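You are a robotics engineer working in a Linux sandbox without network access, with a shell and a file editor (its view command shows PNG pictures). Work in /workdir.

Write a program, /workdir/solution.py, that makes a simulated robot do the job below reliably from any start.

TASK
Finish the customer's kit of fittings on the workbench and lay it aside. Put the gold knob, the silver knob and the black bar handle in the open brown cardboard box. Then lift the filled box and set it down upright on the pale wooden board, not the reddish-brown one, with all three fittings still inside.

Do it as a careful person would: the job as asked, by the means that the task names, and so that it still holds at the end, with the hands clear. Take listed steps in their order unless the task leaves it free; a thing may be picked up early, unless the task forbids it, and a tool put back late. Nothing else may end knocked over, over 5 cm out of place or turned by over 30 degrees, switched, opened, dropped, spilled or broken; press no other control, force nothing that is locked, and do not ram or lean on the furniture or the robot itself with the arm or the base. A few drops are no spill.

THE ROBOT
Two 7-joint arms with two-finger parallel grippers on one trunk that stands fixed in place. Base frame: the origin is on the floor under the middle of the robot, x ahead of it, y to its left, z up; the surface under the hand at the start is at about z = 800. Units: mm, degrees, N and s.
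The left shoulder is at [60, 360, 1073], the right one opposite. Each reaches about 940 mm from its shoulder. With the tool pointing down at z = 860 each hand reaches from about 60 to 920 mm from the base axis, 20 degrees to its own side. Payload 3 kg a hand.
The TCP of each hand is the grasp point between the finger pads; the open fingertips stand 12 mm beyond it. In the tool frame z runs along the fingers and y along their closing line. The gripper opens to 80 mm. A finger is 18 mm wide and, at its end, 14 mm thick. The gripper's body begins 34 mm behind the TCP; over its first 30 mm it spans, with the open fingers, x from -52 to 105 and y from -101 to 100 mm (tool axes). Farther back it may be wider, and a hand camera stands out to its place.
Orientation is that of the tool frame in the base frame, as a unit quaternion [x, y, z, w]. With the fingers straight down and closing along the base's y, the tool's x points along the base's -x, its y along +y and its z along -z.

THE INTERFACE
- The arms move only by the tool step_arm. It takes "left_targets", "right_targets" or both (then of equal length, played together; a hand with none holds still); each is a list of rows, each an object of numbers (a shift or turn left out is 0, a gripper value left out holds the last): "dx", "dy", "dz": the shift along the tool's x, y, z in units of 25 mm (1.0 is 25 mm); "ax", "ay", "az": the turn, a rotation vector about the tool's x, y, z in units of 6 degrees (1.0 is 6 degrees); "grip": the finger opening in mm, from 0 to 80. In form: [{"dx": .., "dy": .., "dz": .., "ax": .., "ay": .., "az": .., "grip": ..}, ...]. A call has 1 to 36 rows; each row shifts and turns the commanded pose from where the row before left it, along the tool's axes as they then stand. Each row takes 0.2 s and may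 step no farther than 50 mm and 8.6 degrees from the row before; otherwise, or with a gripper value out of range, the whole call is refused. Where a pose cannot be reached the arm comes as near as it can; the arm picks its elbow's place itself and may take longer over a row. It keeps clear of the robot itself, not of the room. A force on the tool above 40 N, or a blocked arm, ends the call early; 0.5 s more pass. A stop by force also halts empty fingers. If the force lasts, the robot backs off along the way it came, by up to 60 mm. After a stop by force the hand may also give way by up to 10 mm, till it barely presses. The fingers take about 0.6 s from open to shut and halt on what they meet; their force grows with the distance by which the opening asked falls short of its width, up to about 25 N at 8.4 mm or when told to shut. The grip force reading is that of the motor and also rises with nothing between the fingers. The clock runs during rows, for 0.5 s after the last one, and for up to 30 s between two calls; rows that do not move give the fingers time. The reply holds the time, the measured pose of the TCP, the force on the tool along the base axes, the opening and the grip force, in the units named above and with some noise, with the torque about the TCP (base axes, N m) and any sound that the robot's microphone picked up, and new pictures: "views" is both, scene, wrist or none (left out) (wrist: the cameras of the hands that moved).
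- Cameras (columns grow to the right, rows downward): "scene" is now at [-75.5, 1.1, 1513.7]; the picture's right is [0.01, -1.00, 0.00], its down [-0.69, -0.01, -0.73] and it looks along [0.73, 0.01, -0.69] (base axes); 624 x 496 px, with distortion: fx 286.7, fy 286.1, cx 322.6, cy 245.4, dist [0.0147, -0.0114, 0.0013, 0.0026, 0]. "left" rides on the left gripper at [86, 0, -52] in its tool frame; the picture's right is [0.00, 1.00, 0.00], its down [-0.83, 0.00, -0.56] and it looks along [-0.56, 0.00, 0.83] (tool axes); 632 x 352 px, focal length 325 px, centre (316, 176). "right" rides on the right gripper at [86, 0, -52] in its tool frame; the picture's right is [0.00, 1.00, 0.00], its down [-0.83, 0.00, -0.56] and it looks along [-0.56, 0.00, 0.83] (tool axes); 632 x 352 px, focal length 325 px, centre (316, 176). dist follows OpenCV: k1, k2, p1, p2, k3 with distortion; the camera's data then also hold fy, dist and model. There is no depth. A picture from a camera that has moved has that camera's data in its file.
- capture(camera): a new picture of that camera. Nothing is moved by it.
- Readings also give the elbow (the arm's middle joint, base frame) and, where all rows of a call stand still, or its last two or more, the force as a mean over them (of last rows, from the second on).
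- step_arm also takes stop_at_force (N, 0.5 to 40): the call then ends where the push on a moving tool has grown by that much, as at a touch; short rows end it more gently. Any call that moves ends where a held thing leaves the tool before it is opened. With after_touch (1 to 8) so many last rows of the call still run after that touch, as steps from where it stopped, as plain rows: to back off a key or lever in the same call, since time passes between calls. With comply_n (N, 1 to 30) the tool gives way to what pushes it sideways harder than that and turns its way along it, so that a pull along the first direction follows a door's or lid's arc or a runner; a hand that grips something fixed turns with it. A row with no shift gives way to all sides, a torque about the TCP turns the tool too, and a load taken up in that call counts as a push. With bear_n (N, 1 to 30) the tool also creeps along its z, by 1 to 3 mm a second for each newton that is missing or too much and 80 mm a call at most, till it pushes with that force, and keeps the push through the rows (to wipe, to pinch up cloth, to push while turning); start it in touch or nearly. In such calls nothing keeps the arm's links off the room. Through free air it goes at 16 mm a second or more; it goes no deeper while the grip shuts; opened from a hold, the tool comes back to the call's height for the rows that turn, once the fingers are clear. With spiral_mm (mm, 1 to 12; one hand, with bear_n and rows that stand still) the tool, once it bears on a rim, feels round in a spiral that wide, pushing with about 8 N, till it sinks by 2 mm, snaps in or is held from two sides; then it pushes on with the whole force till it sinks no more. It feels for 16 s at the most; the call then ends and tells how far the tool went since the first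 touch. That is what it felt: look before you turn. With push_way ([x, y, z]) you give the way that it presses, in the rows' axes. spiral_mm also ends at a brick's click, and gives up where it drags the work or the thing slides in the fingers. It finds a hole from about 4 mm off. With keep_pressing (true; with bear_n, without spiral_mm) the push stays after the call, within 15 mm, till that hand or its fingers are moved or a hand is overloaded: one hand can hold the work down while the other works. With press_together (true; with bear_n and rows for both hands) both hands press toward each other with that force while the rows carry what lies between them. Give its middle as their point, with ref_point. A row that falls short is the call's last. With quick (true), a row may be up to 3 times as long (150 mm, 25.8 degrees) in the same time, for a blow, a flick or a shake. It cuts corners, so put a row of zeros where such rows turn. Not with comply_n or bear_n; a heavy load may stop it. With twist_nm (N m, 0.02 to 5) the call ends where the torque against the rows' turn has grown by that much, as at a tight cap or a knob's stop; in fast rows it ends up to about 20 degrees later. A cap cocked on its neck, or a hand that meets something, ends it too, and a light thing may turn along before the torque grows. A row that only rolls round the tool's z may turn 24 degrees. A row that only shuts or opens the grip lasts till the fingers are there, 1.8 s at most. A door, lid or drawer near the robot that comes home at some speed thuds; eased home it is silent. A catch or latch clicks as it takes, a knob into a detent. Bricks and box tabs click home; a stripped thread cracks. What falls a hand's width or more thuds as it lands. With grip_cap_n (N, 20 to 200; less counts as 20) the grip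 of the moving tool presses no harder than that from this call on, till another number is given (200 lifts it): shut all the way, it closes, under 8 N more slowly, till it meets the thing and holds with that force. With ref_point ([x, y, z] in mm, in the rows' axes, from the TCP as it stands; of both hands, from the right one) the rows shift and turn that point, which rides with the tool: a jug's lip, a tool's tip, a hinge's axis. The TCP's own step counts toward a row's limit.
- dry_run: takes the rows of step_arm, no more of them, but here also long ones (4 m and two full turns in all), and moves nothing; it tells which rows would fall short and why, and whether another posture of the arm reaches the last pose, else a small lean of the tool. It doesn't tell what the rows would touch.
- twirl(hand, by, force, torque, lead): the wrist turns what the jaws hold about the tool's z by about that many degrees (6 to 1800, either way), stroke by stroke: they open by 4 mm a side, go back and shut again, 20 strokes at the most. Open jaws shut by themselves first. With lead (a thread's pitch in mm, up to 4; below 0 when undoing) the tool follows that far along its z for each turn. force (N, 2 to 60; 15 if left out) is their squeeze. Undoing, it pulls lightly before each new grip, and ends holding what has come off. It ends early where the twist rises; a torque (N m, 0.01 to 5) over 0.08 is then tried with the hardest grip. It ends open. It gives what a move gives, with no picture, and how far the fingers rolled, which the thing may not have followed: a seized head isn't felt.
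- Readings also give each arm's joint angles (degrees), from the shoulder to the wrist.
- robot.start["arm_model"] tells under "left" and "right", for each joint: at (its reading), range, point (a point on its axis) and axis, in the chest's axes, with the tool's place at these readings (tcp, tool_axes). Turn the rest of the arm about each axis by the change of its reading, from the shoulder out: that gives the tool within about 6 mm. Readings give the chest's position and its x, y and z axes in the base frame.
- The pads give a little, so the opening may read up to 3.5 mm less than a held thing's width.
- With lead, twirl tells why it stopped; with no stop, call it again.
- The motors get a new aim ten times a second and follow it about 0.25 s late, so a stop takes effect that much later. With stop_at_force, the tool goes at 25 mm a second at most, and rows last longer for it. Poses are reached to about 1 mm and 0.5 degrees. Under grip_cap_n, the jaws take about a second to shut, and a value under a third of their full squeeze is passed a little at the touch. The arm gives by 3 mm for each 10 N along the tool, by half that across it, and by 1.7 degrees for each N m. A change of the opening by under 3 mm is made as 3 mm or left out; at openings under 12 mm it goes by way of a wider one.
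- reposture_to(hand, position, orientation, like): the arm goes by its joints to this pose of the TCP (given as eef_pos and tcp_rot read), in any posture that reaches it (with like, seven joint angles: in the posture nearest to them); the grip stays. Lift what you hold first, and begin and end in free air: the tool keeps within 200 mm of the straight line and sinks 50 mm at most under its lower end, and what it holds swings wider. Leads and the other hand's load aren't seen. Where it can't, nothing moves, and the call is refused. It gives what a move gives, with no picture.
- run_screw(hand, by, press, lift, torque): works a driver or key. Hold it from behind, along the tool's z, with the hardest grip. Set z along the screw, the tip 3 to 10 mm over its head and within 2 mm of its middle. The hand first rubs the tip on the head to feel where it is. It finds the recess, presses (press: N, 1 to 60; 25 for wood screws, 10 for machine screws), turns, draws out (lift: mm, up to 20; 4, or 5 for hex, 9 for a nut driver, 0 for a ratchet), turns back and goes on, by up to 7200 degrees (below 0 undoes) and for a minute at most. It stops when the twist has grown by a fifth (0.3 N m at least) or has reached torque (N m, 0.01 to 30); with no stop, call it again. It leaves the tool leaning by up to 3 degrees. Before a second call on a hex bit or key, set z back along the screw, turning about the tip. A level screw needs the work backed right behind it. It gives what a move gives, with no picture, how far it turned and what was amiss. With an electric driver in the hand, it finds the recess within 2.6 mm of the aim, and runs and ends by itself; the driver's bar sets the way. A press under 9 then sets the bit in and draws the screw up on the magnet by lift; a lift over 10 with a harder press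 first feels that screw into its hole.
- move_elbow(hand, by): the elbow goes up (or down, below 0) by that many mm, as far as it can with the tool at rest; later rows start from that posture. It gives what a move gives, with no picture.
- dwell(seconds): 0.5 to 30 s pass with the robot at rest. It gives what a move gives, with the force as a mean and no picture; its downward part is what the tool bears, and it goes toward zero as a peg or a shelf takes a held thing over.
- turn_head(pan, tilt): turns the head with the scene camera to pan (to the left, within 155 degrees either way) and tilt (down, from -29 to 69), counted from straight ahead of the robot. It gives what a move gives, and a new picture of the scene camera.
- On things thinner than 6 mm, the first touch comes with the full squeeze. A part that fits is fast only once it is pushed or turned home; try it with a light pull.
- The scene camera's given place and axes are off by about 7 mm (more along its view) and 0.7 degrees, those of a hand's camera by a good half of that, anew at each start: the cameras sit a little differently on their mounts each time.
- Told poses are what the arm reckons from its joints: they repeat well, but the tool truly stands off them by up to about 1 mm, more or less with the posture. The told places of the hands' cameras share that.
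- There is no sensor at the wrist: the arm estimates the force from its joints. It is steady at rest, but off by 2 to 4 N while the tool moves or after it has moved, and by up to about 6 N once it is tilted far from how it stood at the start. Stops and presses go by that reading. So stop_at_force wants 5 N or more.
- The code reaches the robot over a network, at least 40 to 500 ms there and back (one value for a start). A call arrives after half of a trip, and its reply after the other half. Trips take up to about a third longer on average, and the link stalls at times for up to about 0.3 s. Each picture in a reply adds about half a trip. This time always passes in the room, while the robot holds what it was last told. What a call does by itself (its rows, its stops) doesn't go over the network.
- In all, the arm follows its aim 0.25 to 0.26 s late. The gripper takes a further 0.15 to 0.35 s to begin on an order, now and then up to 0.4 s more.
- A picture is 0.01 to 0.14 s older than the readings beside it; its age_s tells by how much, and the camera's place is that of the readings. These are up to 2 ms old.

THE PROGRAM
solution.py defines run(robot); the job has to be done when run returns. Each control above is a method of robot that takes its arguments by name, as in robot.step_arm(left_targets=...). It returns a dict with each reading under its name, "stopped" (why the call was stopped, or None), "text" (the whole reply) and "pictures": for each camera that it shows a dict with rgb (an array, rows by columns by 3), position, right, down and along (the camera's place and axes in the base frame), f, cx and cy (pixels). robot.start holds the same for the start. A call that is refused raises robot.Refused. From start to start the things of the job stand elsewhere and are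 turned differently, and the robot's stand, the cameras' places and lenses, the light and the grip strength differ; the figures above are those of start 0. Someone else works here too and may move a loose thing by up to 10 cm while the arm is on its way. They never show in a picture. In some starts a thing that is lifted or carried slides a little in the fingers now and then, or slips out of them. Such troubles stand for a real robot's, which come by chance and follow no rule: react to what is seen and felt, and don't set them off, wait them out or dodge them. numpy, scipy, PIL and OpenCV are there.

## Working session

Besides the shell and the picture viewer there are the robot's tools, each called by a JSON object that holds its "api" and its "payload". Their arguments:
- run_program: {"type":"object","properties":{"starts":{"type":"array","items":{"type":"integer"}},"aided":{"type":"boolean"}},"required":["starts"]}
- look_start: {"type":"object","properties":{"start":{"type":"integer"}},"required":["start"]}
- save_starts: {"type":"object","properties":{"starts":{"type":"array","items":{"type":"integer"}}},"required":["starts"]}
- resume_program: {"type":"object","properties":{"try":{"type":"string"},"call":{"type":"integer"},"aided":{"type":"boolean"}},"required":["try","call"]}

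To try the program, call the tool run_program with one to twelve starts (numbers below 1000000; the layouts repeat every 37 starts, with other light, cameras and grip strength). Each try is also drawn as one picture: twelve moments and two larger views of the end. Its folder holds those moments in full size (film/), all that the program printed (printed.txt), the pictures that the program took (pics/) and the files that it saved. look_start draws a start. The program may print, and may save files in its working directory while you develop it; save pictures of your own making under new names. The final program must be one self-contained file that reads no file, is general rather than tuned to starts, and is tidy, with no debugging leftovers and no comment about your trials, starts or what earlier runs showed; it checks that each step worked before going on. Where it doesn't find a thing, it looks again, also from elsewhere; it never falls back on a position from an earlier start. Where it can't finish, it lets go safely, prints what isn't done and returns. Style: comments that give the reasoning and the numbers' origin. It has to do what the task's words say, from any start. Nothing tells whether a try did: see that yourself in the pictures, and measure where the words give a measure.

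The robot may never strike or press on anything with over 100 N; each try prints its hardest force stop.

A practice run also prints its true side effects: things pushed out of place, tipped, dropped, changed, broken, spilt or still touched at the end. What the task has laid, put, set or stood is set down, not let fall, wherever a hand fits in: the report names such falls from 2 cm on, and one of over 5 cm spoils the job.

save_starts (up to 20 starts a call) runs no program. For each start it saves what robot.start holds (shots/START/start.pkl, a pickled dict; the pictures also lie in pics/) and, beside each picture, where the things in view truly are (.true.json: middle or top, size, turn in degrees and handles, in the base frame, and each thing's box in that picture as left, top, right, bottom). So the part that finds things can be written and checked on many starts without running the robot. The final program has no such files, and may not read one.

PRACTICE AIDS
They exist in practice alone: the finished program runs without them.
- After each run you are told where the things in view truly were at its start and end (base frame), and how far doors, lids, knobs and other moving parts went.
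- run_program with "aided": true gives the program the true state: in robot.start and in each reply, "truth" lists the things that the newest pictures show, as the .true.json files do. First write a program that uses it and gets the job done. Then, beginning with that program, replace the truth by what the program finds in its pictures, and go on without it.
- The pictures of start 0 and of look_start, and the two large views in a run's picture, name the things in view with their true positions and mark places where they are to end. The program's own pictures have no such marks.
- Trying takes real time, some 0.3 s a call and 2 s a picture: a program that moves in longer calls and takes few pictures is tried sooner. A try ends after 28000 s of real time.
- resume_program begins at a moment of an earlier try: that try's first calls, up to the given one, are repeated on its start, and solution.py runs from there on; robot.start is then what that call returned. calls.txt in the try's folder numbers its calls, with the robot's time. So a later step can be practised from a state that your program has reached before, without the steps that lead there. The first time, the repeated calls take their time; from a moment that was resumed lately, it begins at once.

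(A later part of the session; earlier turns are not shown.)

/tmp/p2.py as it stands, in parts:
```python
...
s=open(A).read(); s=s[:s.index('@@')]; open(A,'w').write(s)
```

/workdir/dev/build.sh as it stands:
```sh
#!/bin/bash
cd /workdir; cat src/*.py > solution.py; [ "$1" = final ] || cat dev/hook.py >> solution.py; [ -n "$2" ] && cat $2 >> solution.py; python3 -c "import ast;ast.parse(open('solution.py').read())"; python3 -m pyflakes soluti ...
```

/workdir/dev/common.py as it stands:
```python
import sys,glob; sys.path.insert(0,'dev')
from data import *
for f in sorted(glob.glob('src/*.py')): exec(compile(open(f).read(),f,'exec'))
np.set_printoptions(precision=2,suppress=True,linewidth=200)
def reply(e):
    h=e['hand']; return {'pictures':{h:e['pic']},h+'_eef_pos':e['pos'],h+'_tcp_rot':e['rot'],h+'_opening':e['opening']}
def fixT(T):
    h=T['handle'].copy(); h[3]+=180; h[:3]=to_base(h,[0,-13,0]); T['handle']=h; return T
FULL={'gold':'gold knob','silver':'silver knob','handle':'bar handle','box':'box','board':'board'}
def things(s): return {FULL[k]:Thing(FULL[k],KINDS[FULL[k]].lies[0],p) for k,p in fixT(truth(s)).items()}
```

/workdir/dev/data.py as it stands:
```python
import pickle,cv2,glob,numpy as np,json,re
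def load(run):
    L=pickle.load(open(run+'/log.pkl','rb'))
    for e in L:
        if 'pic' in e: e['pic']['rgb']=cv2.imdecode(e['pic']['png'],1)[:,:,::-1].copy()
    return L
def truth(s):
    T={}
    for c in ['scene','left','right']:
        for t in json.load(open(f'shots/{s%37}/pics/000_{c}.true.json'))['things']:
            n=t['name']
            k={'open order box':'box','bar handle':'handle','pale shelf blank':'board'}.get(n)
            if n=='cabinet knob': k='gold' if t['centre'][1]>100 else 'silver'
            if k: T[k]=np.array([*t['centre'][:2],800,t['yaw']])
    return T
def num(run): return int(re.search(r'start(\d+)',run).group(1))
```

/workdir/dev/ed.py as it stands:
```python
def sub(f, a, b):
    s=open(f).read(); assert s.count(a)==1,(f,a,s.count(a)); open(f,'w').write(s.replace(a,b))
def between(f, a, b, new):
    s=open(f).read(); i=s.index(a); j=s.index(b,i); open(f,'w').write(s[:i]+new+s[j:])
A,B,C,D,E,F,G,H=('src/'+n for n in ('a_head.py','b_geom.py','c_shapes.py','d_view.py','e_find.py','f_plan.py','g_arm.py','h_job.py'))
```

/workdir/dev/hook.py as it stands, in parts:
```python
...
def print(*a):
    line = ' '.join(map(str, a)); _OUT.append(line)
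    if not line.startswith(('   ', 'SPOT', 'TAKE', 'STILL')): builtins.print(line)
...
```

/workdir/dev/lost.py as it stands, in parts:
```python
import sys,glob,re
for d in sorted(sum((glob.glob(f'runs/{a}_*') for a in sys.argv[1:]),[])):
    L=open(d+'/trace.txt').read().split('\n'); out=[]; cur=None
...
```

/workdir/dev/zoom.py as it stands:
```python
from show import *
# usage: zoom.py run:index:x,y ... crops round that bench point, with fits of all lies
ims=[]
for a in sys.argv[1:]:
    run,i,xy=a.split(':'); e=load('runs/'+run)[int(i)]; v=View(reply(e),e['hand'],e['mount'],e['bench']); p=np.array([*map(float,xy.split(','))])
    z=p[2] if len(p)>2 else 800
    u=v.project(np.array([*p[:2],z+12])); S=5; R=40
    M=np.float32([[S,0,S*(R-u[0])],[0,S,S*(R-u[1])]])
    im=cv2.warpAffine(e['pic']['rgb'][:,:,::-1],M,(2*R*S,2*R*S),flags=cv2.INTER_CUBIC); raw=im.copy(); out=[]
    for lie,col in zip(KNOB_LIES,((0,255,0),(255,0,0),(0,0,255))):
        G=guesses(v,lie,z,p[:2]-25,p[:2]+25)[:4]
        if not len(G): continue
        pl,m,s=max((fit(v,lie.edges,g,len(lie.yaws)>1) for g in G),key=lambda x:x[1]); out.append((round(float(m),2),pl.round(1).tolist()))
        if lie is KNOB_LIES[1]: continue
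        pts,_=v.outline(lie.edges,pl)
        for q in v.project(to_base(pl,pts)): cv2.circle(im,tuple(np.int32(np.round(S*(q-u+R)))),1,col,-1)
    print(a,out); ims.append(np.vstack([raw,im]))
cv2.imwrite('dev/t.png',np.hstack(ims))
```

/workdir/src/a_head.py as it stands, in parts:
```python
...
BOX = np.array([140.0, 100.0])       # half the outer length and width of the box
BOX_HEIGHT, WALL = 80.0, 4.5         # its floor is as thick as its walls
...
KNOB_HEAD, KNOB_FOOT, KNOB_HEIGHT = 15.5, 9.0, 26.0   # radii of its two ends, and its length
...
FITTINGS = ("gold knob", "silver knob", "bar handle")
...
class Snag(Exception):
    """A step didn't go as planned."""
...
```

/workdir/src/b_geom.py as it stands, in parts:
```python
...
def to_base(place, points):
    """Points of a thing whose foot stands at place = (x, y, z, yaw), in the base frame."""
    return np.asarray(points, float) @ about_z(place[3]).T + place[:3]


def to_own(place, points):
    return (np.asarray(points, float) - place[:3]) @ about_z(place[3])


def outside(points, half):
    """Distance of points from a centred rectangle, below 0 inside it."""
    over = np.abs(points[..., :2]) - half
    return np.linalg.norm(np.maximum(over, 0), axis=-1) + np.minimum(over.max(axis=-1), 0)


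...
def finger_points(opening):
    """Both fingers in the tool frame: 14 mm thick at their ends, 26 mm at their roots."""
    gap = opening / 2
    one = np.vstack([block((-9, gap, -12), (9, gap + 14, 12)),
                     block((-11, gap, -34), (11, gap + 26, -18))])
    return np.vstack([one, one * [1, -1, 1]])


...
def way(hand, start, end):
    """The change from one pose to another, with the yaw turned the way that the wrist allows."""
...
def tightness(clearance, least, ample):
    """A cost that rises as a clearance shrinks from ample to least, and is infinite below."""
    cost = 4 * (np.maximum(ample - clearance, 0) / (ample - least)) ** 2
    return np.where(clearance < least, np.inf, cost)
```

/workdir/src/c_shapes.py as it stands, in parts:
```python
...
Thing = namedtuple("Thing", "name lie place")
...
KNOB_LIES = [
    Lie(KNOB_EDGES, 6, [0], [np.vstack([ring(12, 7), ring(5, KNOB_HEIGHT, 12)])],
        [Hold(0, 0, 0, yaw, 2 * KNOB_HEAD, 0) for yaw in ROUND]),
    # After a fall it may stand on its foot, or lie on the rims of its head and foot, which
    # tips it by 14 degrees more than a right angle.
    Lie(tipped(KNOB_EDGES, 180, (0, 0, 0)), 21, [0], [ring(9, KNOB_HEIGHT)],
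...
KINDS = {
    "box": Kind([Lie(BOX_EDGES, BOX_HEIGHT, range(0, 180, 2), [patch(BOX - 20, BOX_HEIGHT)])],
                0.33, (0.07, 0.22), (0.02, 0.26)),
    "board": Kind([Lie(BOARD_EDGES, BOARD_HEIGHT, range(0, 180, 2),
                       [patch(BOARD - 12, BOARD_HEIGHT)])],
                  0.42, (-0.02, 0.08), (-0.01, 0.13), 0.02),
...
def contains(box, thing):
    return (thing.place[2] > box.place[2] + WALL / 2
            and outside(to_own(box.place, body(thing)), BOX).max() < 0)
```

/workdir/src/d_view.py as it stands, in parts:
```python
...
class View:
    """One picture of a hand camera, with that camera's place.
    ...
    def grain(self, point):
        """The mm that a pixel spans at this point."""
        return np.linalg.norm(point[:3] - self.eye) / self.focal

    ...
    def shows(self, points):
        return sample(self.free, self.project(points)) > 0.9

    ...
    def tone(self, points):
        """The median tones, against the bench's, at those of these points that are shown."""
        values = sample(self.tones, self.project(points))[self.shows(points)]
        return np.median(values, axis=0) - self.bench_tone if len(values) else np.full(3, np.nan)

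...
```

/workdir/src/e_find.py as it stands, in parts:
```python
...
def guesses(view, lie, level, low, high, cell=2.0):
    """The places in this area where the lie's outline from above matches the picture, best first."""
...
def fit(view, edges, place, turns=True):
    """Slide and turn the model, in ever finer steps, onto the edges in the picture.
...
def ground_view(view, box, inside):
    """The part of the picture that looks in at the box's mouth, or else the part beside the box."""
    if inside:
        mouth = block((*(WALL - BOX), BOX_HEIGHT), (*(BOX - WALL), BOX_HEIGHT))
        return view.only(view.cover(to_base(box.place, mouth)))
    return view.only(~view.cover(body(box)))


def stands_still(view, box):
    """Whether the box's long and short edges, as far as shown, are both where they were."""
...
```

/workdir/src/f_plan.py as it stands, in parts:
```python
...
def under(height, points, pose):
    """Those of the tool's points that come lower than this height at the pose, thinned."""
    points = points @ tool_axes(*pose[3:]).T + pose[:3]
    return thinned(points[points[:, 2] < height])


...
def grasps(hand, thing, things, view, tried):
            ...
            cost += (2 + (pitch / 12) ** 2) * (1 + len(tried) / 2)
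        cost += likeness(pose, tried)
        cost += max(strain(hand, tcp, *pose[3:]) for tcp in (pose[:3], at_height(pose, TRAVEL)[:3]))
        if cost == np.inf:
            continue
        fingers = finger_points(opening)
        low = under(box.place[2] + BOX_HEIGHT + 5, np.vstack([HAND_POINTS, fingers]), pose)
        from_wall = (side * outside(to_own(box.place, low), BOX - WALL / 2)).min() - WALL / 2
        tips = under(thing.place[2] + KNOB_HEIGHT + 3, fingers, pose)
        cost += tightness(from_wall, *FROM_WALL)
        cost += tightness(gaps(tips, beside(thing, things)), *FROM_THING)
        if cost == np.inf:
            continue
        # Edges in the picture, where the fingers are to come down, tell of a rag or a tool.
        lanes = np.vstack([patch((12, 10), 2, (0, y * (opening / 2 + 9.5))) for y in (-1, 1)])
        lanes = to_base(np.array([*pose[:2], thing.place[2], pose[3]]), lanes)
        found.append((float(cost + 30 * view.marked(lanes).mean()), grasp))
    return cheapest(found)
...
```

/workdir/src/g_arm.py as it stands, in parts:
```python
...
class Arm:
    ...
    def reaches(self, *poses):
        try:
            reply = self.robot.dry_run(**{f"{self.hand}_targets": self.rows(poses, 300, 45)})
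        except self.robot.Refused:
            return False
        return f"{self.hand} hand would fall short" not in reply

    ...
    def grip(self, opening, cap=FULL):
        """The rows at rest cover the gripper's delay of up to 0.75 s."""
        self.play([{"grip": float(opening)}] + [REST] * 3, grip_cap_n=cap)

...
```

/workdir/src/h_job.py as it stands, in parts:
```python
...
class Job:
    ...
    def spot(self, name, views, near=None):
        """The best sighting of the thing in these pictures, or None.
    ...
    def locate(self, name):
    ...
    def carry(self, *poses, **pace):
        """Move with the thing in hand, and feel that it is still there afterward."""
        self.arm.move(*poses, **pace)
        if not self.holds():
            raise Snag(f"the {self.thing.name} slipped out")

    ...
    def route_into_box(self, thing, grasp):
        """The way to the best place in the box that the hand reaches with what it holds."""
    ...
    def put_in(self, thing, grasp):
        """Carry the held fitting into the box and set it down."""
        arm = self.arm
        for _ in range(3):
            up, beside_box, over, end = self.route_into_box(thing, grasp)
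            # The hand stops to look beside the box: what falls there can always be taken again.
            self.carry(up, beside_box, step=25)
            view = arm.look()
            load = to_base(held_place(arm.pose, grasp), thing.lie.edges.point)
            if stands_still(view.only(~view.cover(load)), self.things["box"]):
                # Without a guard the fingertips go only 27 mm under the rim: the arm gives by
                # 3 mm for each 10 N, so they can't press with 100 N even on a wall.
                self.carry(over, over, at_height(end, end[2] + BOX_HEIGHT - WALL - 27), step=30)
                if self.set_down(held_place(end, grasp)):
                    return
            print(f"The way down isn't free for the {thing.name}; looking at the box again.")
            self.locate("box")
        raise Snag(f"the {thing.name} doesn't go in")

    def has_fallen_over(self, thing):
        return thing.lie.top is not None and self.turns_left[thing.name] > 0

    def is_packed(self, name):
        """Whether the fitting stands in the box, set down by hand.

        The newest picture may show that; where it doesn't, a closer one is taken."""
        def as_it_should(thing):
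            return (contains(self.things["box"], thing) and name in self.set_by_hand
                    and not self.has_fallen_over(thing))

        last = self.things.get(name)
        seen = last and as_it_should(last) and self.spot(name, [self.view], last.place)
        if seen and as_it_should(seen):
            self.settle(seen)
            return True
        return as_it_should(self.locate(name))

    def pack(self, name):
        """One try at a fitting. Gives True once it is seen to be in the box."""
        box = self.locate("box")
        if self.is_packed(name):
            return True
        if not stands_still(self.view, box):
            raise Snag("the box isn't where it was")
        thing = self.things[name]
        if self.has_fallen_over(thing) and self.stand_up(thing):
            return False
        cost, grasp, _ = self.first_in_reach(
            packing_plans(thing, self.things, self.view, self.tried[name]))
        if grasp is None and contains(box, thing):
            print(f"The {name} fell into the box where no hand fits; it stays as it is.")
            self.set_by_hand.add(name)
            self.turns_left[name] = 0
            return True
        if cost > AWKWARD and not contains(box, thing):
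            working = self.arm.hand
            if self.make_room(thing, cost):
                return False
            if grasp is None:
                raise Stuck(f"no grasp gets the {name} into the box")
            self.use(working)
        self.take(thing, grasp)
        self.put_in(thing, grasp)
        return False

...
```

```bash
cd /workdir && grep -n -A14 "fallen over" runs/023_start30/trace.txt | cut -c1-190 | head -30; echo ....; grep -E "^TAKE|^Trying|SPOT (silver|gold|bar)" runs/023_start30/trace.txt | cut -c1-150 | head -70; grep -n -m1 -A12 "TAKE silver" runs/023_start30/trace.txt | cut -c1-190
```

```text
29:The gold knob has fallen over; standing it up.
30-TAKE gold knob left [  0.    0.4  14.9 270.   30. ]
31-   #8 t463 l n10 [484.0, 300.2, 929.7] op 80.0 F [-0.2, 2.2, -0.4] T [-0.22, 0.07, -0.06]    
32-   #8 t464 l n4 [484.0, 300.3, 929.8] op 46.1 F [-0.4, 2.2, -0.3] T [-0.22, 0.04, -0.06]    
33-   #8 t465 l n1 [484.0, 300.3, 929.8] op 46.1 F [-0.6, 1.9, -0.5] T [-0.21, 0.06, -0.07]    PIC
34-STILL True [[0.75, 0.04], [0.63, 0.01]]
35-   #9 t472 l n32 [483.6, 300.0, 819.8] op 46.1 F [2.5, 1.5, 0.0] T [-0.05, 0.35, 0.06] guard   
36-   #9 t476 l n18 [483.3, 301.7, 815.2] op 46.1 F [2.2, 2.6, 1.5] T [-0.18, 0.08, 0.23] guard stopped in row 12 (left hand): the force on the tool changed by as much as was asked; the comm
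37-   #9 t478 l n4 [483.3, 301.7, 815.2] op 30.1 F [2.0, 2.8, 1.2] T [-0.17, 0.08, 0.23]    
38-   #9 t480 l n6 [483.1, 301.7, 827.5] op 30.1 F [-0.9, 1.5, 0.1] T [-0.13, -0.01, -0.11]    
39-   #9 t485 l n22 [540.6, 240.1, 869.3] op 30.1 F [0.0, 1.8, 0.8] T [-0.19, -0.11, 0.18]    
40-   #9 t487 l n9 [539.4, 240.3, 840.6] op 30.1 F [0.5, 2.9, -0.6] T [-0.4, -0.07, 0.12] guard   
41-   #9 t493 l n27 [539.0, 240.3, 827.6] op 30.1 F [0.3, 1.0, 1.1] T [-0.09, -0.1, 0.12] guard   
42-   #9 t495 l n4 [539.0, 240.3, 827.6] op 56.0 F [0.1, 1.0, 1.5] T [-0.11, -0.1, 0.11]    
43-   #9 t497 l n7 [538.4, 240.4, 929.6] op 56.0 F [-0.5, 0.6, 0.4] T [-0.17, -0.12, 0.09]    
....
SPOT gold knob [484.5 302.5 800.   73.5] lie2 sc 0.44 err 8.3 z [794.0, 829.0] tilt 104
SPOT silver knob [593.4  21.1 804.5   0. ] lie0 sc 0.50 err 1.8 z [804.0, 830.0] tilt 0
SPOT bar handle [626.6 -10.1 804.5  90.7] lie0 sc 0.50 err 3.8 z [804.0, 816.0] tilt 0
SPOT gold knob [484.9 301.6 800.   72.5] lie2 sc 0.51 err 7.5 z [794.0, 829.0] tilt 104
TAKE gold knob left [  0.    0.4  14.9 270.   30. ]
SPOT gold knob [536.9 248.2 800.    0. ] lie0 sc 0.60 err 0.9 z [800.0, 826.0] tilt 0
TAKE gold knob left [  0.   0.  12. 270.   0.]
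SPOT gold knob [591.9 -39.6 804.5   0. ] lie0 sc 0.44 err 1.0 z [804.0, 830.0] tilt 0
SPOT silver knob [593.1  20.4 804.5   0. ] lie0 sc 0.58 err 1.2 z [804.0, 830.0] tilt 0
TAKE silver knob right [ 0.  0. 12. 90.  0.]
SPOT silver knob [592.8  20.3 804.5   0. ] lie0 sc 0.41 err 0.9 z [804.0, 830.0] tilt 0
Trying again: the fingers shut to 38.7 mm on the silver knob
SPOT silver knob [608.4  18.7 804.5   0. ] lie0 sc 0.57 err 0.5 z [804.0, 830.0] tilt 0
TAKE silver knob right [ 0.  0. 12. 75.  0.]
SPOT silver knob [608.3  18.3 804.5   0. ] lie0 sc 0.39 err 0.8 z [804.0, 830.0] tilt 0
Trying again: the fingers shut to 39.7 mm on the silver knob
SPOT silver knob [613.9  16.4 804.5   0. ] lie0 sc 0.58 err 0.6 z [804.0, 830.0] tilt 0
TAKE silver knob right [  0.   0.  12. 105.   0.]
SPOT silver knob [614.   16.6 804.5   0. ] lie0 sc 0.40 err 0.4 z [804.0, 830.0] tilt 0
Trying again: the fingers shut to 38.1 mm on the silver knob
SPOT silver knob [618.6  16.  804.5   0. ] lie0 sc 0.54 err 0.6 z [804.0, 830.0] tilt 0
TAKE silver knob right [  0.   0.  12. 105.   0.]
SPOT silver knob [618.7  15.6 804.5   0. ] lie0 sc 0.40 err 0.8 z [804.0, 830.0] tilt 0
Trying again: the fingers shut to 37.4 mm on the silver knob
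SPOT silver knob [623.7  17.2 804.5   0. ] lie0 sc 0.52 err 0.8 z [804.0, 830.0] tilt 0
TAKE silver knob right [ 0.  0. 12. 75.  0.]
Trying again: the fingers shut to 37.8 mm on the silver knob
SPOT silver knob [629.1  18.2 804.5   0. ] lie0 sc 0.57 err 0.2 z [804.0, 830.0] tilt 0
TAKE silver knob right [ 0.  0. 12. 75.  0.]
Trying again: the fingers shut to 26.6 mm on the silver knob
SPOT silver knob [628.5  17.9 804.5   0. ] lie0 sc 0.59 err 0.5 z [804.0, 830.0] tilt 0
TAKE silver knob right [ 0.  0. 12. 75.  0.]
Trying again: the fingers shut to 26.6 mm on the silver knob
SPOT silver knob [627.5  18.3 804.5   0. ] lie0 sc 0.58 err 0.6 z [804.0, 830.0] tilt 0
TAKE silver knob right [  0.   0.  12. 105.   0.]
Trying again: the fingers shut to 26.6 mm on the silver knob
SPOT silver knob [626.4  18.7 804.5   0. ] lie0 sc 0.58 err 0.6 z [804.0, 830.0] tilt 0
TAKE silver knob right [ 0.  0. 12. 90.  0.]
Trying again: the fingers shut to 38.1 mm on the silver knob
SPOT silver knob [632.3  20.5 804.5   0. ] lie0 sc 0.56 err 0.6 z [804.0, 830.0] tilt 0
TAKE silver knob right [  0.   0.  12. 105.   0.]
SPOT silver knob [632.2  20.2 804.5   0. ] lie0 sc 0.40 err 0.3 z [804.0, 830.0] tilt 0
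Trying again: the fingers shut to 26.9 mm on the silver knob
SPOT bar handle [658.9 -12.5 804.5  89.1] lie0 sc 0.61 err 1.1 z [804.0, 816.0] tilt 0
SPOT bar handle [658.6 -12.8 804.5  88.9] lie0 sc 0.59 err 0.7 z [804.0, 816.0] tilt 0
SPOT gold knob [592.  -37.4 804.5   0. ] lie0 sc 0.58 err 0.4 z [804.0, 830.0] tilt 0
SPOT silver knob [621.4  18.3 804.5   0. ] lie0 sc 0.60 err 0.5 z [804.0, 830.0] tilt 0
TAKE silver knob left [  2.2   3.8  14.4 240.   20. ]
Trying again: the fingers shut to 27.2 mm on the silver knob
SPOT silver knob [621.7  -2.9 804.5   0. ] lie0 sc 0.52 err 1.7 z [804.0, 830.0] tilt 0
SPOT bar handle [644.5 -12.1 804.5  82.7] lie0 sc 0.60 err 1.7 z [804.0, 816.0] tilt 0
TAKE box right [ 4.4 97.8 51.   0.   0. ]
SPOT gold knob [ 641.9 -340.   816.5    0. ] lie0 sc 0.49 err 0.1 z [816.0, 842.0] tilt 0
SPOT silver knob [ 686.9 -332.4  816.5    0. ] lie0 sc 0.52 err 1.1 z [816.0, 842.0] tilt 0
SPOT bar handle [ 697.  -355.1  816.5   41.3] lie0 sc 0.56 err 0.5 z [816.0, 828.0] tilt 0
81:TAKE silver knob right [ 0.  0. 12. 90.  0.]
82-   #16 t566 r n17 [613.8, 20.2, 928.9] op 79.7 F [2.1, -1.2, 0.6] T [0.12, 0.04, 0.0]    
83-   #16 t567 r n4 [613.8, 19.9, 928.9] op 79.7 F [2.1, -1.2, 0.7] T [0.12, 0.05, 0.0]    
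84-   #16 t568 r n1 [613.8, 20.0, 928.9] op 79.7 F [2.1, -1.2, 0.4] T [0.12, 0.04, 0.01]    PIC
85-STILL True [[0.86, 0.28], [0.79, 0.18]]
86-SPOT silver knob [592.8  20.3 804.5   0. ] lie0 sc 0.41 err 0.9 z [804.0, 830.0] tilt 0
87-   #17 t575 r n31 [613.3, 20.5, 823.1] op 79.7 F [1.9, -0.6, 0.6] T [0.27, 0.15, 0.14] guard   
88-   #17 t580 r n21 [613.4, 20.3, 816.2] op 79.7 F [1.2, -0.7, 1.3] T [0.31, -0.09, 0.11] guard stopped in row 19 (right hand): the force on the tool changed by as much as was asked; the co
89-   #17 t586 r n4 [613.7, 20.4, 818.3] op 38.7 F [1.0, -0.8, 4.4] T [0.31, -0.11, 0.11]    
90-Trying again: the fingers shut to 38.7 mm on the silver knob
91-   #17 t588 r n4 [613.6, 20.4, 818.7] op 45.8 F [1.1, -0.5, 0.8] T [0.24, -0.04, 0.03]    
92-   #17 t590 r n7 [613.2, 20.6, 928.1] op 45.8 F [1.7, 0.3, -0.3] T [0.15, 0.04, 0.06]    
93-   #17 t592 r n6 [611.1, -7.9, 1056.7] op 45.8 F [1.4, 0.2, 1.2] T [0.06, -0.06, -0.16]    
```

```bash
cd /workdir && cat > /tmp/p3.py <<'E'
import sys; sys.path.insert(0,'dev')
from ed import *
sub(F,'''        tips = under(thing.place[2] + KNOB_HEIGHT + 3, fingers, pose)
        cost += tightness(from_wall''','''        # Nothing else may stand where the fingers come down, nor between them.
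        swept = np.vstack([finger_points(gap) for gap in np.linspace(opening, hold.width, 3)])
        tips = under(thing.place[2] + KNOB_HEIGHT + 3, swept, pose)
        cost += tightness(from_wall''')
between(H,'    def is_packed(self, name):','        if not stands_still(self.view, box):','''    def look_into_box(self):
        """Find the box. Gives those of its contents that this one picture shows in it."""
        box, contents = self.locate("box"), {}
        for name in FITTINGS:
            last = self.things.get(name)
            seen = last and contains(box, last) and self.spot(name, [self.view], last.place)
            if seen and contains(box, seen):
                contents[name] = self.things[name] = seen
        return contents

    def is_packed(self, name, contents):
        """Whether the fitting stands in the box, set down by hand. In doubt, look closer."""
        def as_it_should(thing):
            return (contains(self.things["box"], thing) and name in self.set_by_hand
                    and not self.has_fallen_over(thing))

        return name in contents and as_it_should(contents[name]) or as_it_should(self.locate(name))

    def pack(self, name):
        """One try at a fitting. Gives True once it is seen to be in the box."""
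        if self.is_packed(name, self.look_into_box()):
            return True
        box, thing = self.things["box"], self.things[name]
''')
sub(H,'''        thing = self.things[name]
        if self.has_fallen_over''','''        if self.has_fallen_over''')
sub(H,'''        if grasp is None and contains(box, thing):
            print(f"The {name} fell into the box where no hand fits; it stays as it is.")''','''        if contains(box, thing) and (grasp is None or len(self.tried[name]) > 4):
            print(f"The {name} fell into the box where no hand gets it; it stays as it is.")''')
sub(H,'''            self.locate("box")
            undone = [f"the {name} hasn't stayed put" for name in FITTINGS if not self.is_packed(name)]''','''            contents = self.look_into_box()
            undone = [f"the {name} hasn't stayed put" for name in FITTINGS
                      if not self.is_packed(name, contents)]''')
E
python3 /tmp/p3.py
cat > dev/e9.py <<'E'

_put = Job.put_in; _DONE = set(); _RNG = []
def _p(s, thing, grasp):
    if thing.name in _DONE: return _put(s, thing, grasp)
    if not _RNG: _RNG.append(np.random.default_rng(int(abs(s.arm.robot.start['left_eef_pos'][0] * 10)) + SEED))
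    rng = _RNG[0]; _DONE.add(thing.name); arm = s.arm
    up, gate, over, end = s.route_into_box(thing, grasp)
    mode = rng.choice(MODES[thing.name])
    if mode == 'none': return _put(s, thing, grasp)
    at = gate + (over - gate) * rng.uniform(0.45, 1) if 'box' in mode else up + way(arm.hand, up, gate) * rng.uniform(0.1, 1)
    if 'tip' in mode:
        for d in (rng.uniform(50, 60), -55):
            t = at + [0, 0, 10, 0, d]
            if -40 < t[4] < 62 and arm.reaches(up, t): at = t; break
    print('DROP', thing.name, mode, at.round(), 'own', to_own(s.things['box'].place, at[:3]).round())
    s.carry(up, at, step=25)
    arm.grip(46); arm.grip(0)
    raise Snag('dropped for practice')
Job.put_in = _p
SEED = 0
MODES = {'gold knob': ['tip', 'tipbox', 'box'], 'silver knob': ['tip', 'tipbox', 'tipbox', 'box'], 'bar handle': ['bench', 'box', 'tipbox', 'tip']}
E
dev/build.sh dev dev/e9.py
```

```text
1485 solution.py
```

{"api": "run_program", "payload": {"starts": [35,36,41,42], "aided": true}}

```text
start 35: the program ran to its end; ended at 1871 s after 900 calls; force stops 0; side effects: knob tipped; handle was dropped, not set down; knob was dropped, not set down; picture: runs/024_start35/film.png
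truly, at the start (base frame, mm): cabinet knob middle [755.0, 300.0, 813.0], turned -41.0 degrees; open order box middle [674.0, 114.0, 840.0], turned 180.0 degrees; bar handle middle [578.0, 470.0, 806.0], turned 91.0 degrees; cabinet knob middle [567.0, -221.0, 813.0], turned 92.0 degrees; pale shelf blank middle [744.0, -327.0, 806.0], turned 47.0 degrees; cotton rag middle [736.0, 465.0, 815.0], its own corners [[670.0, 389.0, 805.0], [645.0, 449.0, 801.0], [818.0, 488.0, 802.0], [822.0, 404.0, 801.0]], 30% lying open; small wax tin middle [840.0, 310.0, 812.0], turned 0.0 degrees
truly, at the end (base frame, mm): cabinet knob middle [652.0, 61.0, 817.0], turned -133.0 degrees; open order box middle [691.0, 58.0, 840.0], turned 120.0 degrees; bar handle middle [731.0, 88.0, 855.0], turned 30.0 degrees; pale shelf blank middle [744.0, -327.0, 806.0], turned 47.0 degrees
truly, parts that move: moisture meter button slides from 0 (shut) to 4 (open) mm: -0 at the start, -0 to -0 on the way, -0 at the end
DROP gold knob tip [ 751.  294.  940. -116.   52.] own [ 78. 181. 140.]
Trying again: dropped for practice
DROP silver knob tipbox [635.  70. 930.  90.   0.] own [-37. -44. 130.]
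Trying again: dropped for practice
No use trying again now: the silver knob is nowhere to be seen
DROP bar handle box [655. 210. 930. 270.  20.] own [-17.  96. 130.]
Trying again: dropped for practice
Trying again: the fingers shut to 0.0 mm on the bar handle
Trying again: the bar handle isn't where it was
Trying again: the fingers shut to 0.0 mm on the bar handle
Trying again: the fingers shut to 0.0 mm on the bar handle
No use trying again now: the bar handle is nowhere to be seen
No use trying again now: the silver knob is nowhere to be seen
Trying again: the fingers shut to 0.0 mm on the bar handle
Trying again: the fingers shut to 0.0 mm on the bar handle
Trying again: the fingers shut to 0.0 mm on the bar handle
Trying again: the fingers shut to 0.0 mm on the bar handle
No use trying again now: the bar handle is nowhere to be seen
No use trying again now: the silver knob is nowhere to be seen
Trying again: the fingers shut to 0.0 mm on the bar handle
Trying again: the fingers shut to 0.0 mm on the bar handle
Trying again: the fingers shut to 0.0 mm on the bar handle
Trying again: the fingers shut to 0.0 mm on the bar handle
Trying again: the fingers shut to 0.0 mm on the bar handle
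Shifting the box, to get the bar handle into it.
Trying again: the fingers shut to 0.0 mm on the bar handle
Shifting the box, to get the bar handle into it.
Trying again: the fingers shut to 0.0 mm on the bar handle
Trying again: the fingers shut to 0.0 mm on the bar handle
Not done: the silver knob isn't in the box; the bar handle isn't in the box; the box doesn't stand on the pale board

start 36: the program ran to its end; ended at 811 s after 406 calls; force stops 0; side effects: knob tipped; knob was dropped, not set down; knob was dropped, not set down; handle was dropped, not set down; cabinet knob was let fall 11 cm into its place; bar handle was let fall 7 cm into its place; picture: runs/024_start36/film.png
truly, at the start (base frame, mm): cabinet knob middle [652.0, 281.0, 813.0], turned -72.0 degrees; open order box middle [610.0, 90.0, 840.0], turned -180.0 degrees; bar handle middle [574.0, 293.0, 806.0], turned -93.0 degrees; cabinet knob middle [461.0, -236.0, 813.0], turned -117.0 degrees; pale shelf blank middle [670.0, -279.0, 806.0], turned 30.0 degrees; small wax tin middle [740.0, 310.0, 812.0], turned 0.0 degrees; cotton rag middle [636.0, 465.0, 815.0], its own corners [[570.0, 389.0, 805.0], [545.0, 449.0, 801.0], [718.0, 488.0, 802.0], [722.0, 404.0, 801.0]], 30% lying open; steel parts tray middle [850.0, 120.0, 811.0], turned -180.0 degrees
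truly, at the end (base frame, mm): cabinet knob middle [589.0, 120.0, 817.0], turned -73.0 degrees; open order box middle [607.0, 90.0, 840.0], turned -180.0 degrees; bar handle middle [602.0, 127.0, 851.0], turned -90.0 degrees; cabinet knob middle [648.0, 11.0, 816.0], turned -44.0 degrees; pale shelf blank middle [670.0, -279.0, 806.0], turned 30.0 degrees; cotton rag middle [636.0, 465.0, 815.0], its own corners [[570.0, 389.0, 805.0], [545.0, 449.0, 801.0], [718.0, 488.0, 802.0], [722.0, 404.0, 801.0]], 30% lying open
truly, parts that move: moisture meter button slides from 0 (shut) to 4 (open) mm: -0 at the start, -0 to -0 on the way, -0 at the end
DROP gold knob box [608. 129. 930. 270.   0.] own [ -1.  37. 130.]
Trying again: dropped for practice
Trying again: the fingers shut to 26.9 mm on the silver knob
DROP silver knob tipbox [576.  23. 940. 270.  57.] own [-31. -69. 140.]
Trying again: dropped for practice
No use trying again now: the silver knob is nowhere to be seen
DROP bar handle box [615. 116. 930. 270.  10.] own [  8.  24. 130.]
Trying again: dropped for practice
No use trying again now: the bar handle is nowhere to be seen
No use trying again now: the silver knob is nowhere to be seen
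No use trying again now: the bar handle is nowhere to be seen
No use trying again now: the silver knob is nowhere to be seen
No use trying again now: the bar handle is nowhere to be seen
Not done: the silver knob isn't in the box; the bar handle isn't in the box; the box doesn't stand on the pale board

start 41: the program ran to its end; ended at 573 s after 256 calls; force stops 0; side effects: knob on the floor; knob was dropped, not set down; knob was dropped, not set down; cabinet knob was let fall 11 cm into its place; picture: runs/024_start41/film.png
truly, at the start (base frame, mm): cabinet knob middle [519.0, 456.0, 813.0], turned 103.0 degrees; open order box middle [551.0, 24.0, 840.0], turned 6.0 degrees; bar handle middle [608.0, 240.0, 806.0], turned 90.0 degrees; cabinet knob middle [512.0, -194.0, 813.0], turned -44.0 degrees; pale shelf blank middle [734.0, -198.0, 806.0], turned 0.0 degrees; cotton rag middle [636.0, 415.0, 815.0], its own corners [[570.0, 339.0, 805.0], [545.0, 399.0, 801.0], [718.0, 438.0, 802.0], [722.0, 354.0, 801.0]], 30% lying open; small wax tin middle [740.0, 260.0, 812.0], turned 0.0 degrees; try square middle [890.0, 296.0, 808.0], turned 100.0 degrees; steel parts tray middle [850.0, 70.0, 811.0], turned -180.0 degrees; cross screwdriver middle [880.0, 490.0, 815.0], turned 178.0 degrees
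truly, at the end (base frame, mm): cabinet knob middle [676.0, 1246.0, 13.0], turned 105.0 degrees; open order box middle [552.0, 24.0, 840.0], turned 6.0 degrees; bar handle middle [585.0, 26.0, 810.0], turned 86.0 degrees; cabinet knob middle [537.0, -8.0, 817.0], turned -20.0 degrees; pale shelf blank middle [734.0, -198.0, 806.0], turned 0.0 degrees; cotton rag middle [636.0, 415.0, 815.0], its own corners [[570.0, 339.0, 805.0], [545.0, 399.0, 801.0], [718.0, 438.0, 802.0], [722.0, 354.0, 801.0]], 30% lying open
truly, parts that move: moisture meter button slides from 0 (shut) to 4 (open) mm: -0 at the start, -0 to -0 on the way, -0 at the end
DROP gold knob tip [521. 419. 940. -89.  51.] own [  8. 396. 140.]
Trying again: dropped for practice
No use trying again now: the gold knob is nowhere to be seen
DROP silver knob tipbox [527.   9. 940.  96.  53.] own [-27. -11. 140.]
Trying again: dropped for practice
DROP bar handle bench [594. 248. 930. -92.  20.] own [ 64. 218. 130.]
Trying again: dropped for practice
No use trying again now: the gold knob is nowhere to be seen
No use trying again now: the gold knob is nowhere to be seen
Not done: the gold knob isn't in the box; the box doesn't stand on the pale board

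start 42: the program ran to its end; ended at 605 s after 309 calls; force stops 0; side effects: knob tipped; knob was dropped, not set down; knob was dropped, not set down; handle was dropped, not set down; cabinet knob was let fall 9 cm into its place; bar handle was let fall 11 cm into its place; picture: runs/024_start42/film.png
truly, at the start (base frame, mm): cabinet knob middle [618.0, 398.0, 813.0], turned -20.0 degrees; open order box middle [685.0, 48.0, 840.0], turned -16.0 degrees; bar handle middle [665.0, 228.0, 806.0], turned 174.0 degrees; cabinet knob middle [688.0, -151.0, 813.0], turned 93.0 degrees; pale shelf blank middle [674.0, -426.0, 806.0], turned -20.0 degrees; cotton rag middle [736.0, 415.0, 815.0], its own corners [[670.0, 339.0, 805.0], [645.0, 399.0, 801.0], [818.0, 438.0, 802.0], [822.0, 354.0, 801.0]], 30% lying open; small wax tin middle [840.0, 260.0, 812.0], turned 0.0 degrees
truly, at the end (base frame, mm): cabinet knob middle [677.0, 103.0, 817.0], turned 25.0 degrees; open order box middle [681.0, 48.0, 840.0], turned -16.0 degrees; bar handle middle [637.0, 60.0, 810.0], turned -175.0 degrees; cabinet knob middle [604.0, -48.0, 812.0], turned -123.0 degrees; pale shelf blank middle [674.0, -426.0, 806.0], turned -20.0 degrees; cotton rag middle [736.0, 415.0, 815.0], its own corners [[670.0, 339.0, 805.0], [645.0, 399.0, 801.0], [818.0, 438.0, 802.0], [822.0, 354.0, 801.0]], 30% lying open
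truly, parts that move: moisture meter button slides from 0 (shut) to 4 (open) mm: -0 at the start, -0 to -0 on the way, -0 at the end
DROP gold knob tipbox [684.  77. 940. 255.  51.] own [  8. -26. 140.]
Trying again: dropped for practice
Trying again: the fingers shut to 27.0 mm on the silver knob
DROP silver knob tip [618. -81. 940.  11. -35.] own [ 28. 141. 140.]
Trying again: dropped for practice
No use trying again now: the silver knob is nowhere to be seen
DROP bar handle tipbox [698.  51. 940. 265.  55.] own [-12.  -5. 140.]
Trying again: dropped for practice
No use trying again now: the silver knob is nowhere to be seen
No use trying again now: the silver knob is nowhere to be seen
Not done: the silver knob isn't in the box; the box doesn't stand on the pale board
```

```bash
cd /workdir && python3 - <<'E'
import sys; sys.path.insert(0,'dev')
from data import *
L=load('runs/024_start42'); print(L[25]['truth'][:2])
E
cat > dev/lying.py <<'E'
from show import *
# all views with a truly tipped knob in sight: scores of the lying model near the truth
for run in sorted(sum((glob.glob(f'runs/{a}') for a in sys.argv[1:]),[])):
    L=load(run); n=0
    for i,e in enumerate(L):
        if 'box' not in e['known']: continue
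        for t in e['truth'] or []:
            if 'knob' not in t['name'] or t['tilt']<40 or t['centre'][2]<790: continue
            v=View(reply(e),e['hand'],e['mount'],e['bench']); c=np.array(t['centre']); box=Thing('box',KINDS['box'].lies[0],e['known']['box'][1])
            inside=outside(to_own(box.place,c),BOX)<0; w=ground_view(v,box,inside); z=800+WALL*inside
            if not w.shows(c[None])[0] or v.grain(c)>1.5: continue
            lie=KNOB_LIES[2]; G=guesses(w,lie,z,c[:2]-25,c[:2]+25)[:6]
            if not len(G): continue
            p,m,s=max((fit(w,lie.edges,g) for g in G),key=lambda x:x[1]); n+=1
            if n<=7: print(run[5:],i,'in ' if inside else 'out',f'grain {v.grain(c):.2f}',c[:2],p[[0,1,3]].round(),f'm {m:.2f} s {s:.2f}',w.tone(to_base(p,lie.patches[0])),[x for x in e['spots']][:1] and e['spots'][0][0])
E
python3 dev/lying.py '024_*' 019_start31
```

```text
[{'name': 'cabinet knob', 'centre': [681.0, 103.0, 817.0], 'size': [32.0, 30.0, 26.0], 'yaw': 26.0, 'tilt': 0, 'foot_top_z': [804.0, 830.0]}, {'name': 'open order box', 'centre': [685.0, 48.0, 840.0], 'size': [280.0, 200.0, 80.0], 'yaw': -16.0, 'tilt': 0, 'foot_top_z': [800.0, 880.0]}]
019_start31 16 in  grain 1.06 [701.  16.] [692.  22.  50.] m 0.38 s 1.00 [-0.07 -0.05 -0.15] box
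019_start31 17 in  grain 0.72 [701.  16.] [694.  22.  56.] m 0.38 s 1.00 [-0.22 -0.06 -0.17] silver knob
019_start31 18 in  grain 1.15 [701.  16.] [693.  22.  56.] m 0.45 s 1.00 [-0.05 -0.06 -0.17] silver knob
019_start31 20 in  grain 1.32 [701.  16.] [696.  21.  55.] m 0.43 s 1.00 [-0.15 -0.03 -0.14] silver knob
019_start31 22 in  grain 1.39 [701.  16.] [692.  22.  53.] m 0.40 s 0.90 [-0.01 -0.07 -0.19] silver knob
019_start31 27 in  grain 1.06 [701.  16.] [692.  22.  46.] m 0.40 s 1.00 [-0.2  -0.04 -0.15] box
019_start31 29 in  grain 1.01 [701.  16.] [691.  23. 166.] m 0.40 s 0.48 [-0.32  0.09  0.07] bar handle
024_start35 15 in  grain 1.12 [576.  43.] [569.  36. 142.] m 0.54 s 1.00 [-0.5  -0.04 -0.16] box
024_start35 16 in  grain 0.75 [576.  43.] [570.  37. 141.] m 0.54 s 1.00 [-0.5  -0.03 -0.16] silver knob
024_start35 17 in  grain 0.72 [576.  43.] [571.  37. 138.] m 0.34 s 1.00 [-0.11 -0.03 -0.12] silver knob
024_start35 18 in  grain 1.18 [576.  43.] [569.  36. 140.] m 0.49 s 1.00 [-0.29 -0.05 -0.16] silver knob
024_start35 19 in  grain 0.72 [576.  43.] [571.  37. 143.] m 0.42 s 1.00 [-0.16 -0.03 -0.11] silver knob
024_start35 20 in  grain 1.21 [576.  43.] [575.  36. 158.] m 0.38 s 1.00 [-0.31 -0.02 -0.12] silver knob
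024_start35 28 in  grain 1.12 [576.  43.] [569.  36. 142.] m 0.54 s 1.00 [-0.64 -0.04 -0.17] box
024_start36 19 in  grain 1.10 [648.  11.] [651.  21. 330.] m 0.44 s 1.00 [-0.17 -0.01 -0.09] box
024_start36 20 in  grain 0.75 [648.  11.] [652.  20. 326.] m 0.49 s 1.00 [-0.14 -0.03 -0.13] silver knob
024_start36 21 in  grain 0.73 [648.  11.] [652.  19. 325.] m 0.41 s 1.00 [-0.13 -0.02 -0.11] silver knob
024_start36 22 in  grain 1.17 [648.  11.] [651.  19. 328.] m 0.46 s 1.00 [ 0.06 -0.03 -0.13] silver knob
024_start36 25 in  grain 1.40 [648.  11.] [627.  -3. 137.] m 0.46 s 0.29 [-0.19  0.04 -0.02] silver knob
024_start36 31 in  grain 1.01 [648.  11.] [648.  21. 332.] m 0.42 s 1.00 [-0.23 -0.01 -0.11] box
024_start36 34 in  grain 1.10 [648.  11.] [650.  22. 336.] m 0.40 s 0.91 [-0.18 -0.01 -0.1 ] box
024_start42 20 out grain 0.71 [604. -48.] [611. -51. 235.] m 0.42 s 0.91 [-0.07 -0.03 -0.12] silver knob
024_start42 21 out grain 1.15 [604. -48.] [612. -51. 219.] m 0.42 s 0.60 [-0.17 -0.03 -0.13] silver knob
024_start42 22 out grain 1.21 [604. -48.] [603. -53. 228.] m 0.51 s 0.60 [-0.31 -0.06 -0.16] silver knob
024_start42 23 out grain 1.42 [604. -48.] [613. -59. 232.] m 0.28 s 0.72 [-0.37 -0.04 -0.09] silver knob
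024_start42 37 out grain 1.23 [604. -48.] [606. -61. 227.] m 0.39 s 0.82 [-0.34 -0.06 -0.15] bar handle
024_start42 38 out grain 1.42 [604. -48.] [583. -48.  82.] m 0.22 s 0.41 [-0.   -0.06 -0.17] bar handle
024_start42 46 out grain 1.03 [604. -48.] [593. -29.  34.] m 0.43 s 0.54 [-0.61 -0.03 -0.16] box
```

```bash
cd /workdir && python3 dev/zoom.py 024_start35:17:574,40,804.5 024_start36:21:650,15,804.5 024_start42:20:608,-50 019_start31:17:697,19,804.5; cp dev/t.png dev/t2.png; grep -E "^(SPOT bar|TAKE bar|DROP|Trying)" runs/024_start35/trace.txt | sed -n 1,20p | cut -c1-140; python3 - <<'E'
import sys; sys.path.insert(0,'dev')
from data import *
for r in ('024_start35','024_start36'):
    L=load('runs/'+r); print(r,[(i,t['centre'],t['tilt']) for i,e in enumerate(L) for t in e['truth'] or [] if 'handle' in t['name'] and t['tilt']>5][:4])
E
```

```text
024_start35:17:574,40,804.5 [(0.19, [567.8, 27.8, 804.5, 0.0]), (0.2, [577.3, 47.6, 804.5, 0.0]), (0.34, [570.6, 37.1, 804.5, 138.7])]
024_start36:21:650,15,804.5 [(0.18, [648.2, 6.3, 804.5, 0.0]), (0.15, [625.9, 27.5, 804.5, 0.0]), (0.41, [652.4, 19.4, 804.5, 325.0])]
024_start42:20:608,-50 [(0.16, [611.6, -53.3, 800.0, 0.0]), (0.21, [605.3, -46.7, 800.0, 0.0]), (0.42, [611.3, -50.8, 800.0, 234.9])]
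019_start31:17:697,19,804.5 [(0.17, [705.4, 15.3, 804.5, 0.0]), (0.19, [699.5, 17.7, 804.5, 0.0]), (0.38, [692.9, 21.7, 804.5, 47.3])]
SPOT bar handle [565.  465.  800.  270.6] lie0 sc 0.63 err 4.8 z [800.0, 812.0] tilt 0
DROP gold knob tip [ 751.  294.  940. -116.   52.] own [ 78. 181. 140.]
Trying again: dropped for practice
DROP silver knob tipbox [635.  70. 930.  90.   0.] own [-37. -44. 130.]
Trying again: dropped for practice
SPOT bar handle [565.1 468.5 800.  271.2] lie0 sc 0.54 err 1.2 z [800.0, 812.0] tilt 0
TAKE bar handle left [-12.    0.   14.4   0.   20. ]
DROP bar handle box [655. 210. 930. 270.  20.] own [-17.  96. 130.]
Trying again: dropped for practice
SPOT bar handle none
SPOT bar handle [525.8 295.7 800.   90. ] lie1 sc 0.36 err 200.5 z [804.0, 910.0] tilt 37
SPOT bar handle [523.7 330.9 800.   90. ] lie1 sc 0.40 err 225.8 z [804.0, 910.0] tilt 37
SPOT bar handle [523.8 353.4 800.   90. ] lie1 sc 0.40 err 242.2 z [804.0, 910.0] tilt 37
TAKE bar handle left [ -1.3   0.   13.4 180.   10. ]
SPOT bar handle none
Trying again: the fingers shut to 0.0 mm on the bar handle
SPOT bar handle [503.2 325.3 800.   90. ] lie1 sc 0.32 err 236.9 z [804.0, 910.0] tilt 37
SPOT bar handle [506.7 393.2 800.   90.3] lie1 sc 0.31 err 283.8 z [804.0, 910.0] tilt 37
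SPOT bar handle [507.9 443.2 800.   90. ] lie1 sc 0.32 err 324.0 z [804.0, 910.0] tilt 37
TAKE bar handle left [16.3  0.  13.4  0.  10. ]
024_start35 [(31, [669.0, 170.0, 857.0], 37), (32, [669.0, 170.0, 857.0], 37), (33, [669.0, 170.0, 857.0], 37), (34, [669.0, 170.0, 857.0], 37)]
024_start36 [(34, [602.0, 127.0, 851.0], 31), (35, [602.0, 127.0, 851.0], 31), (36, [602.0, 127.0, 851.0], 31), (37, [602.0, 127.0, 851.0], 31)]
```

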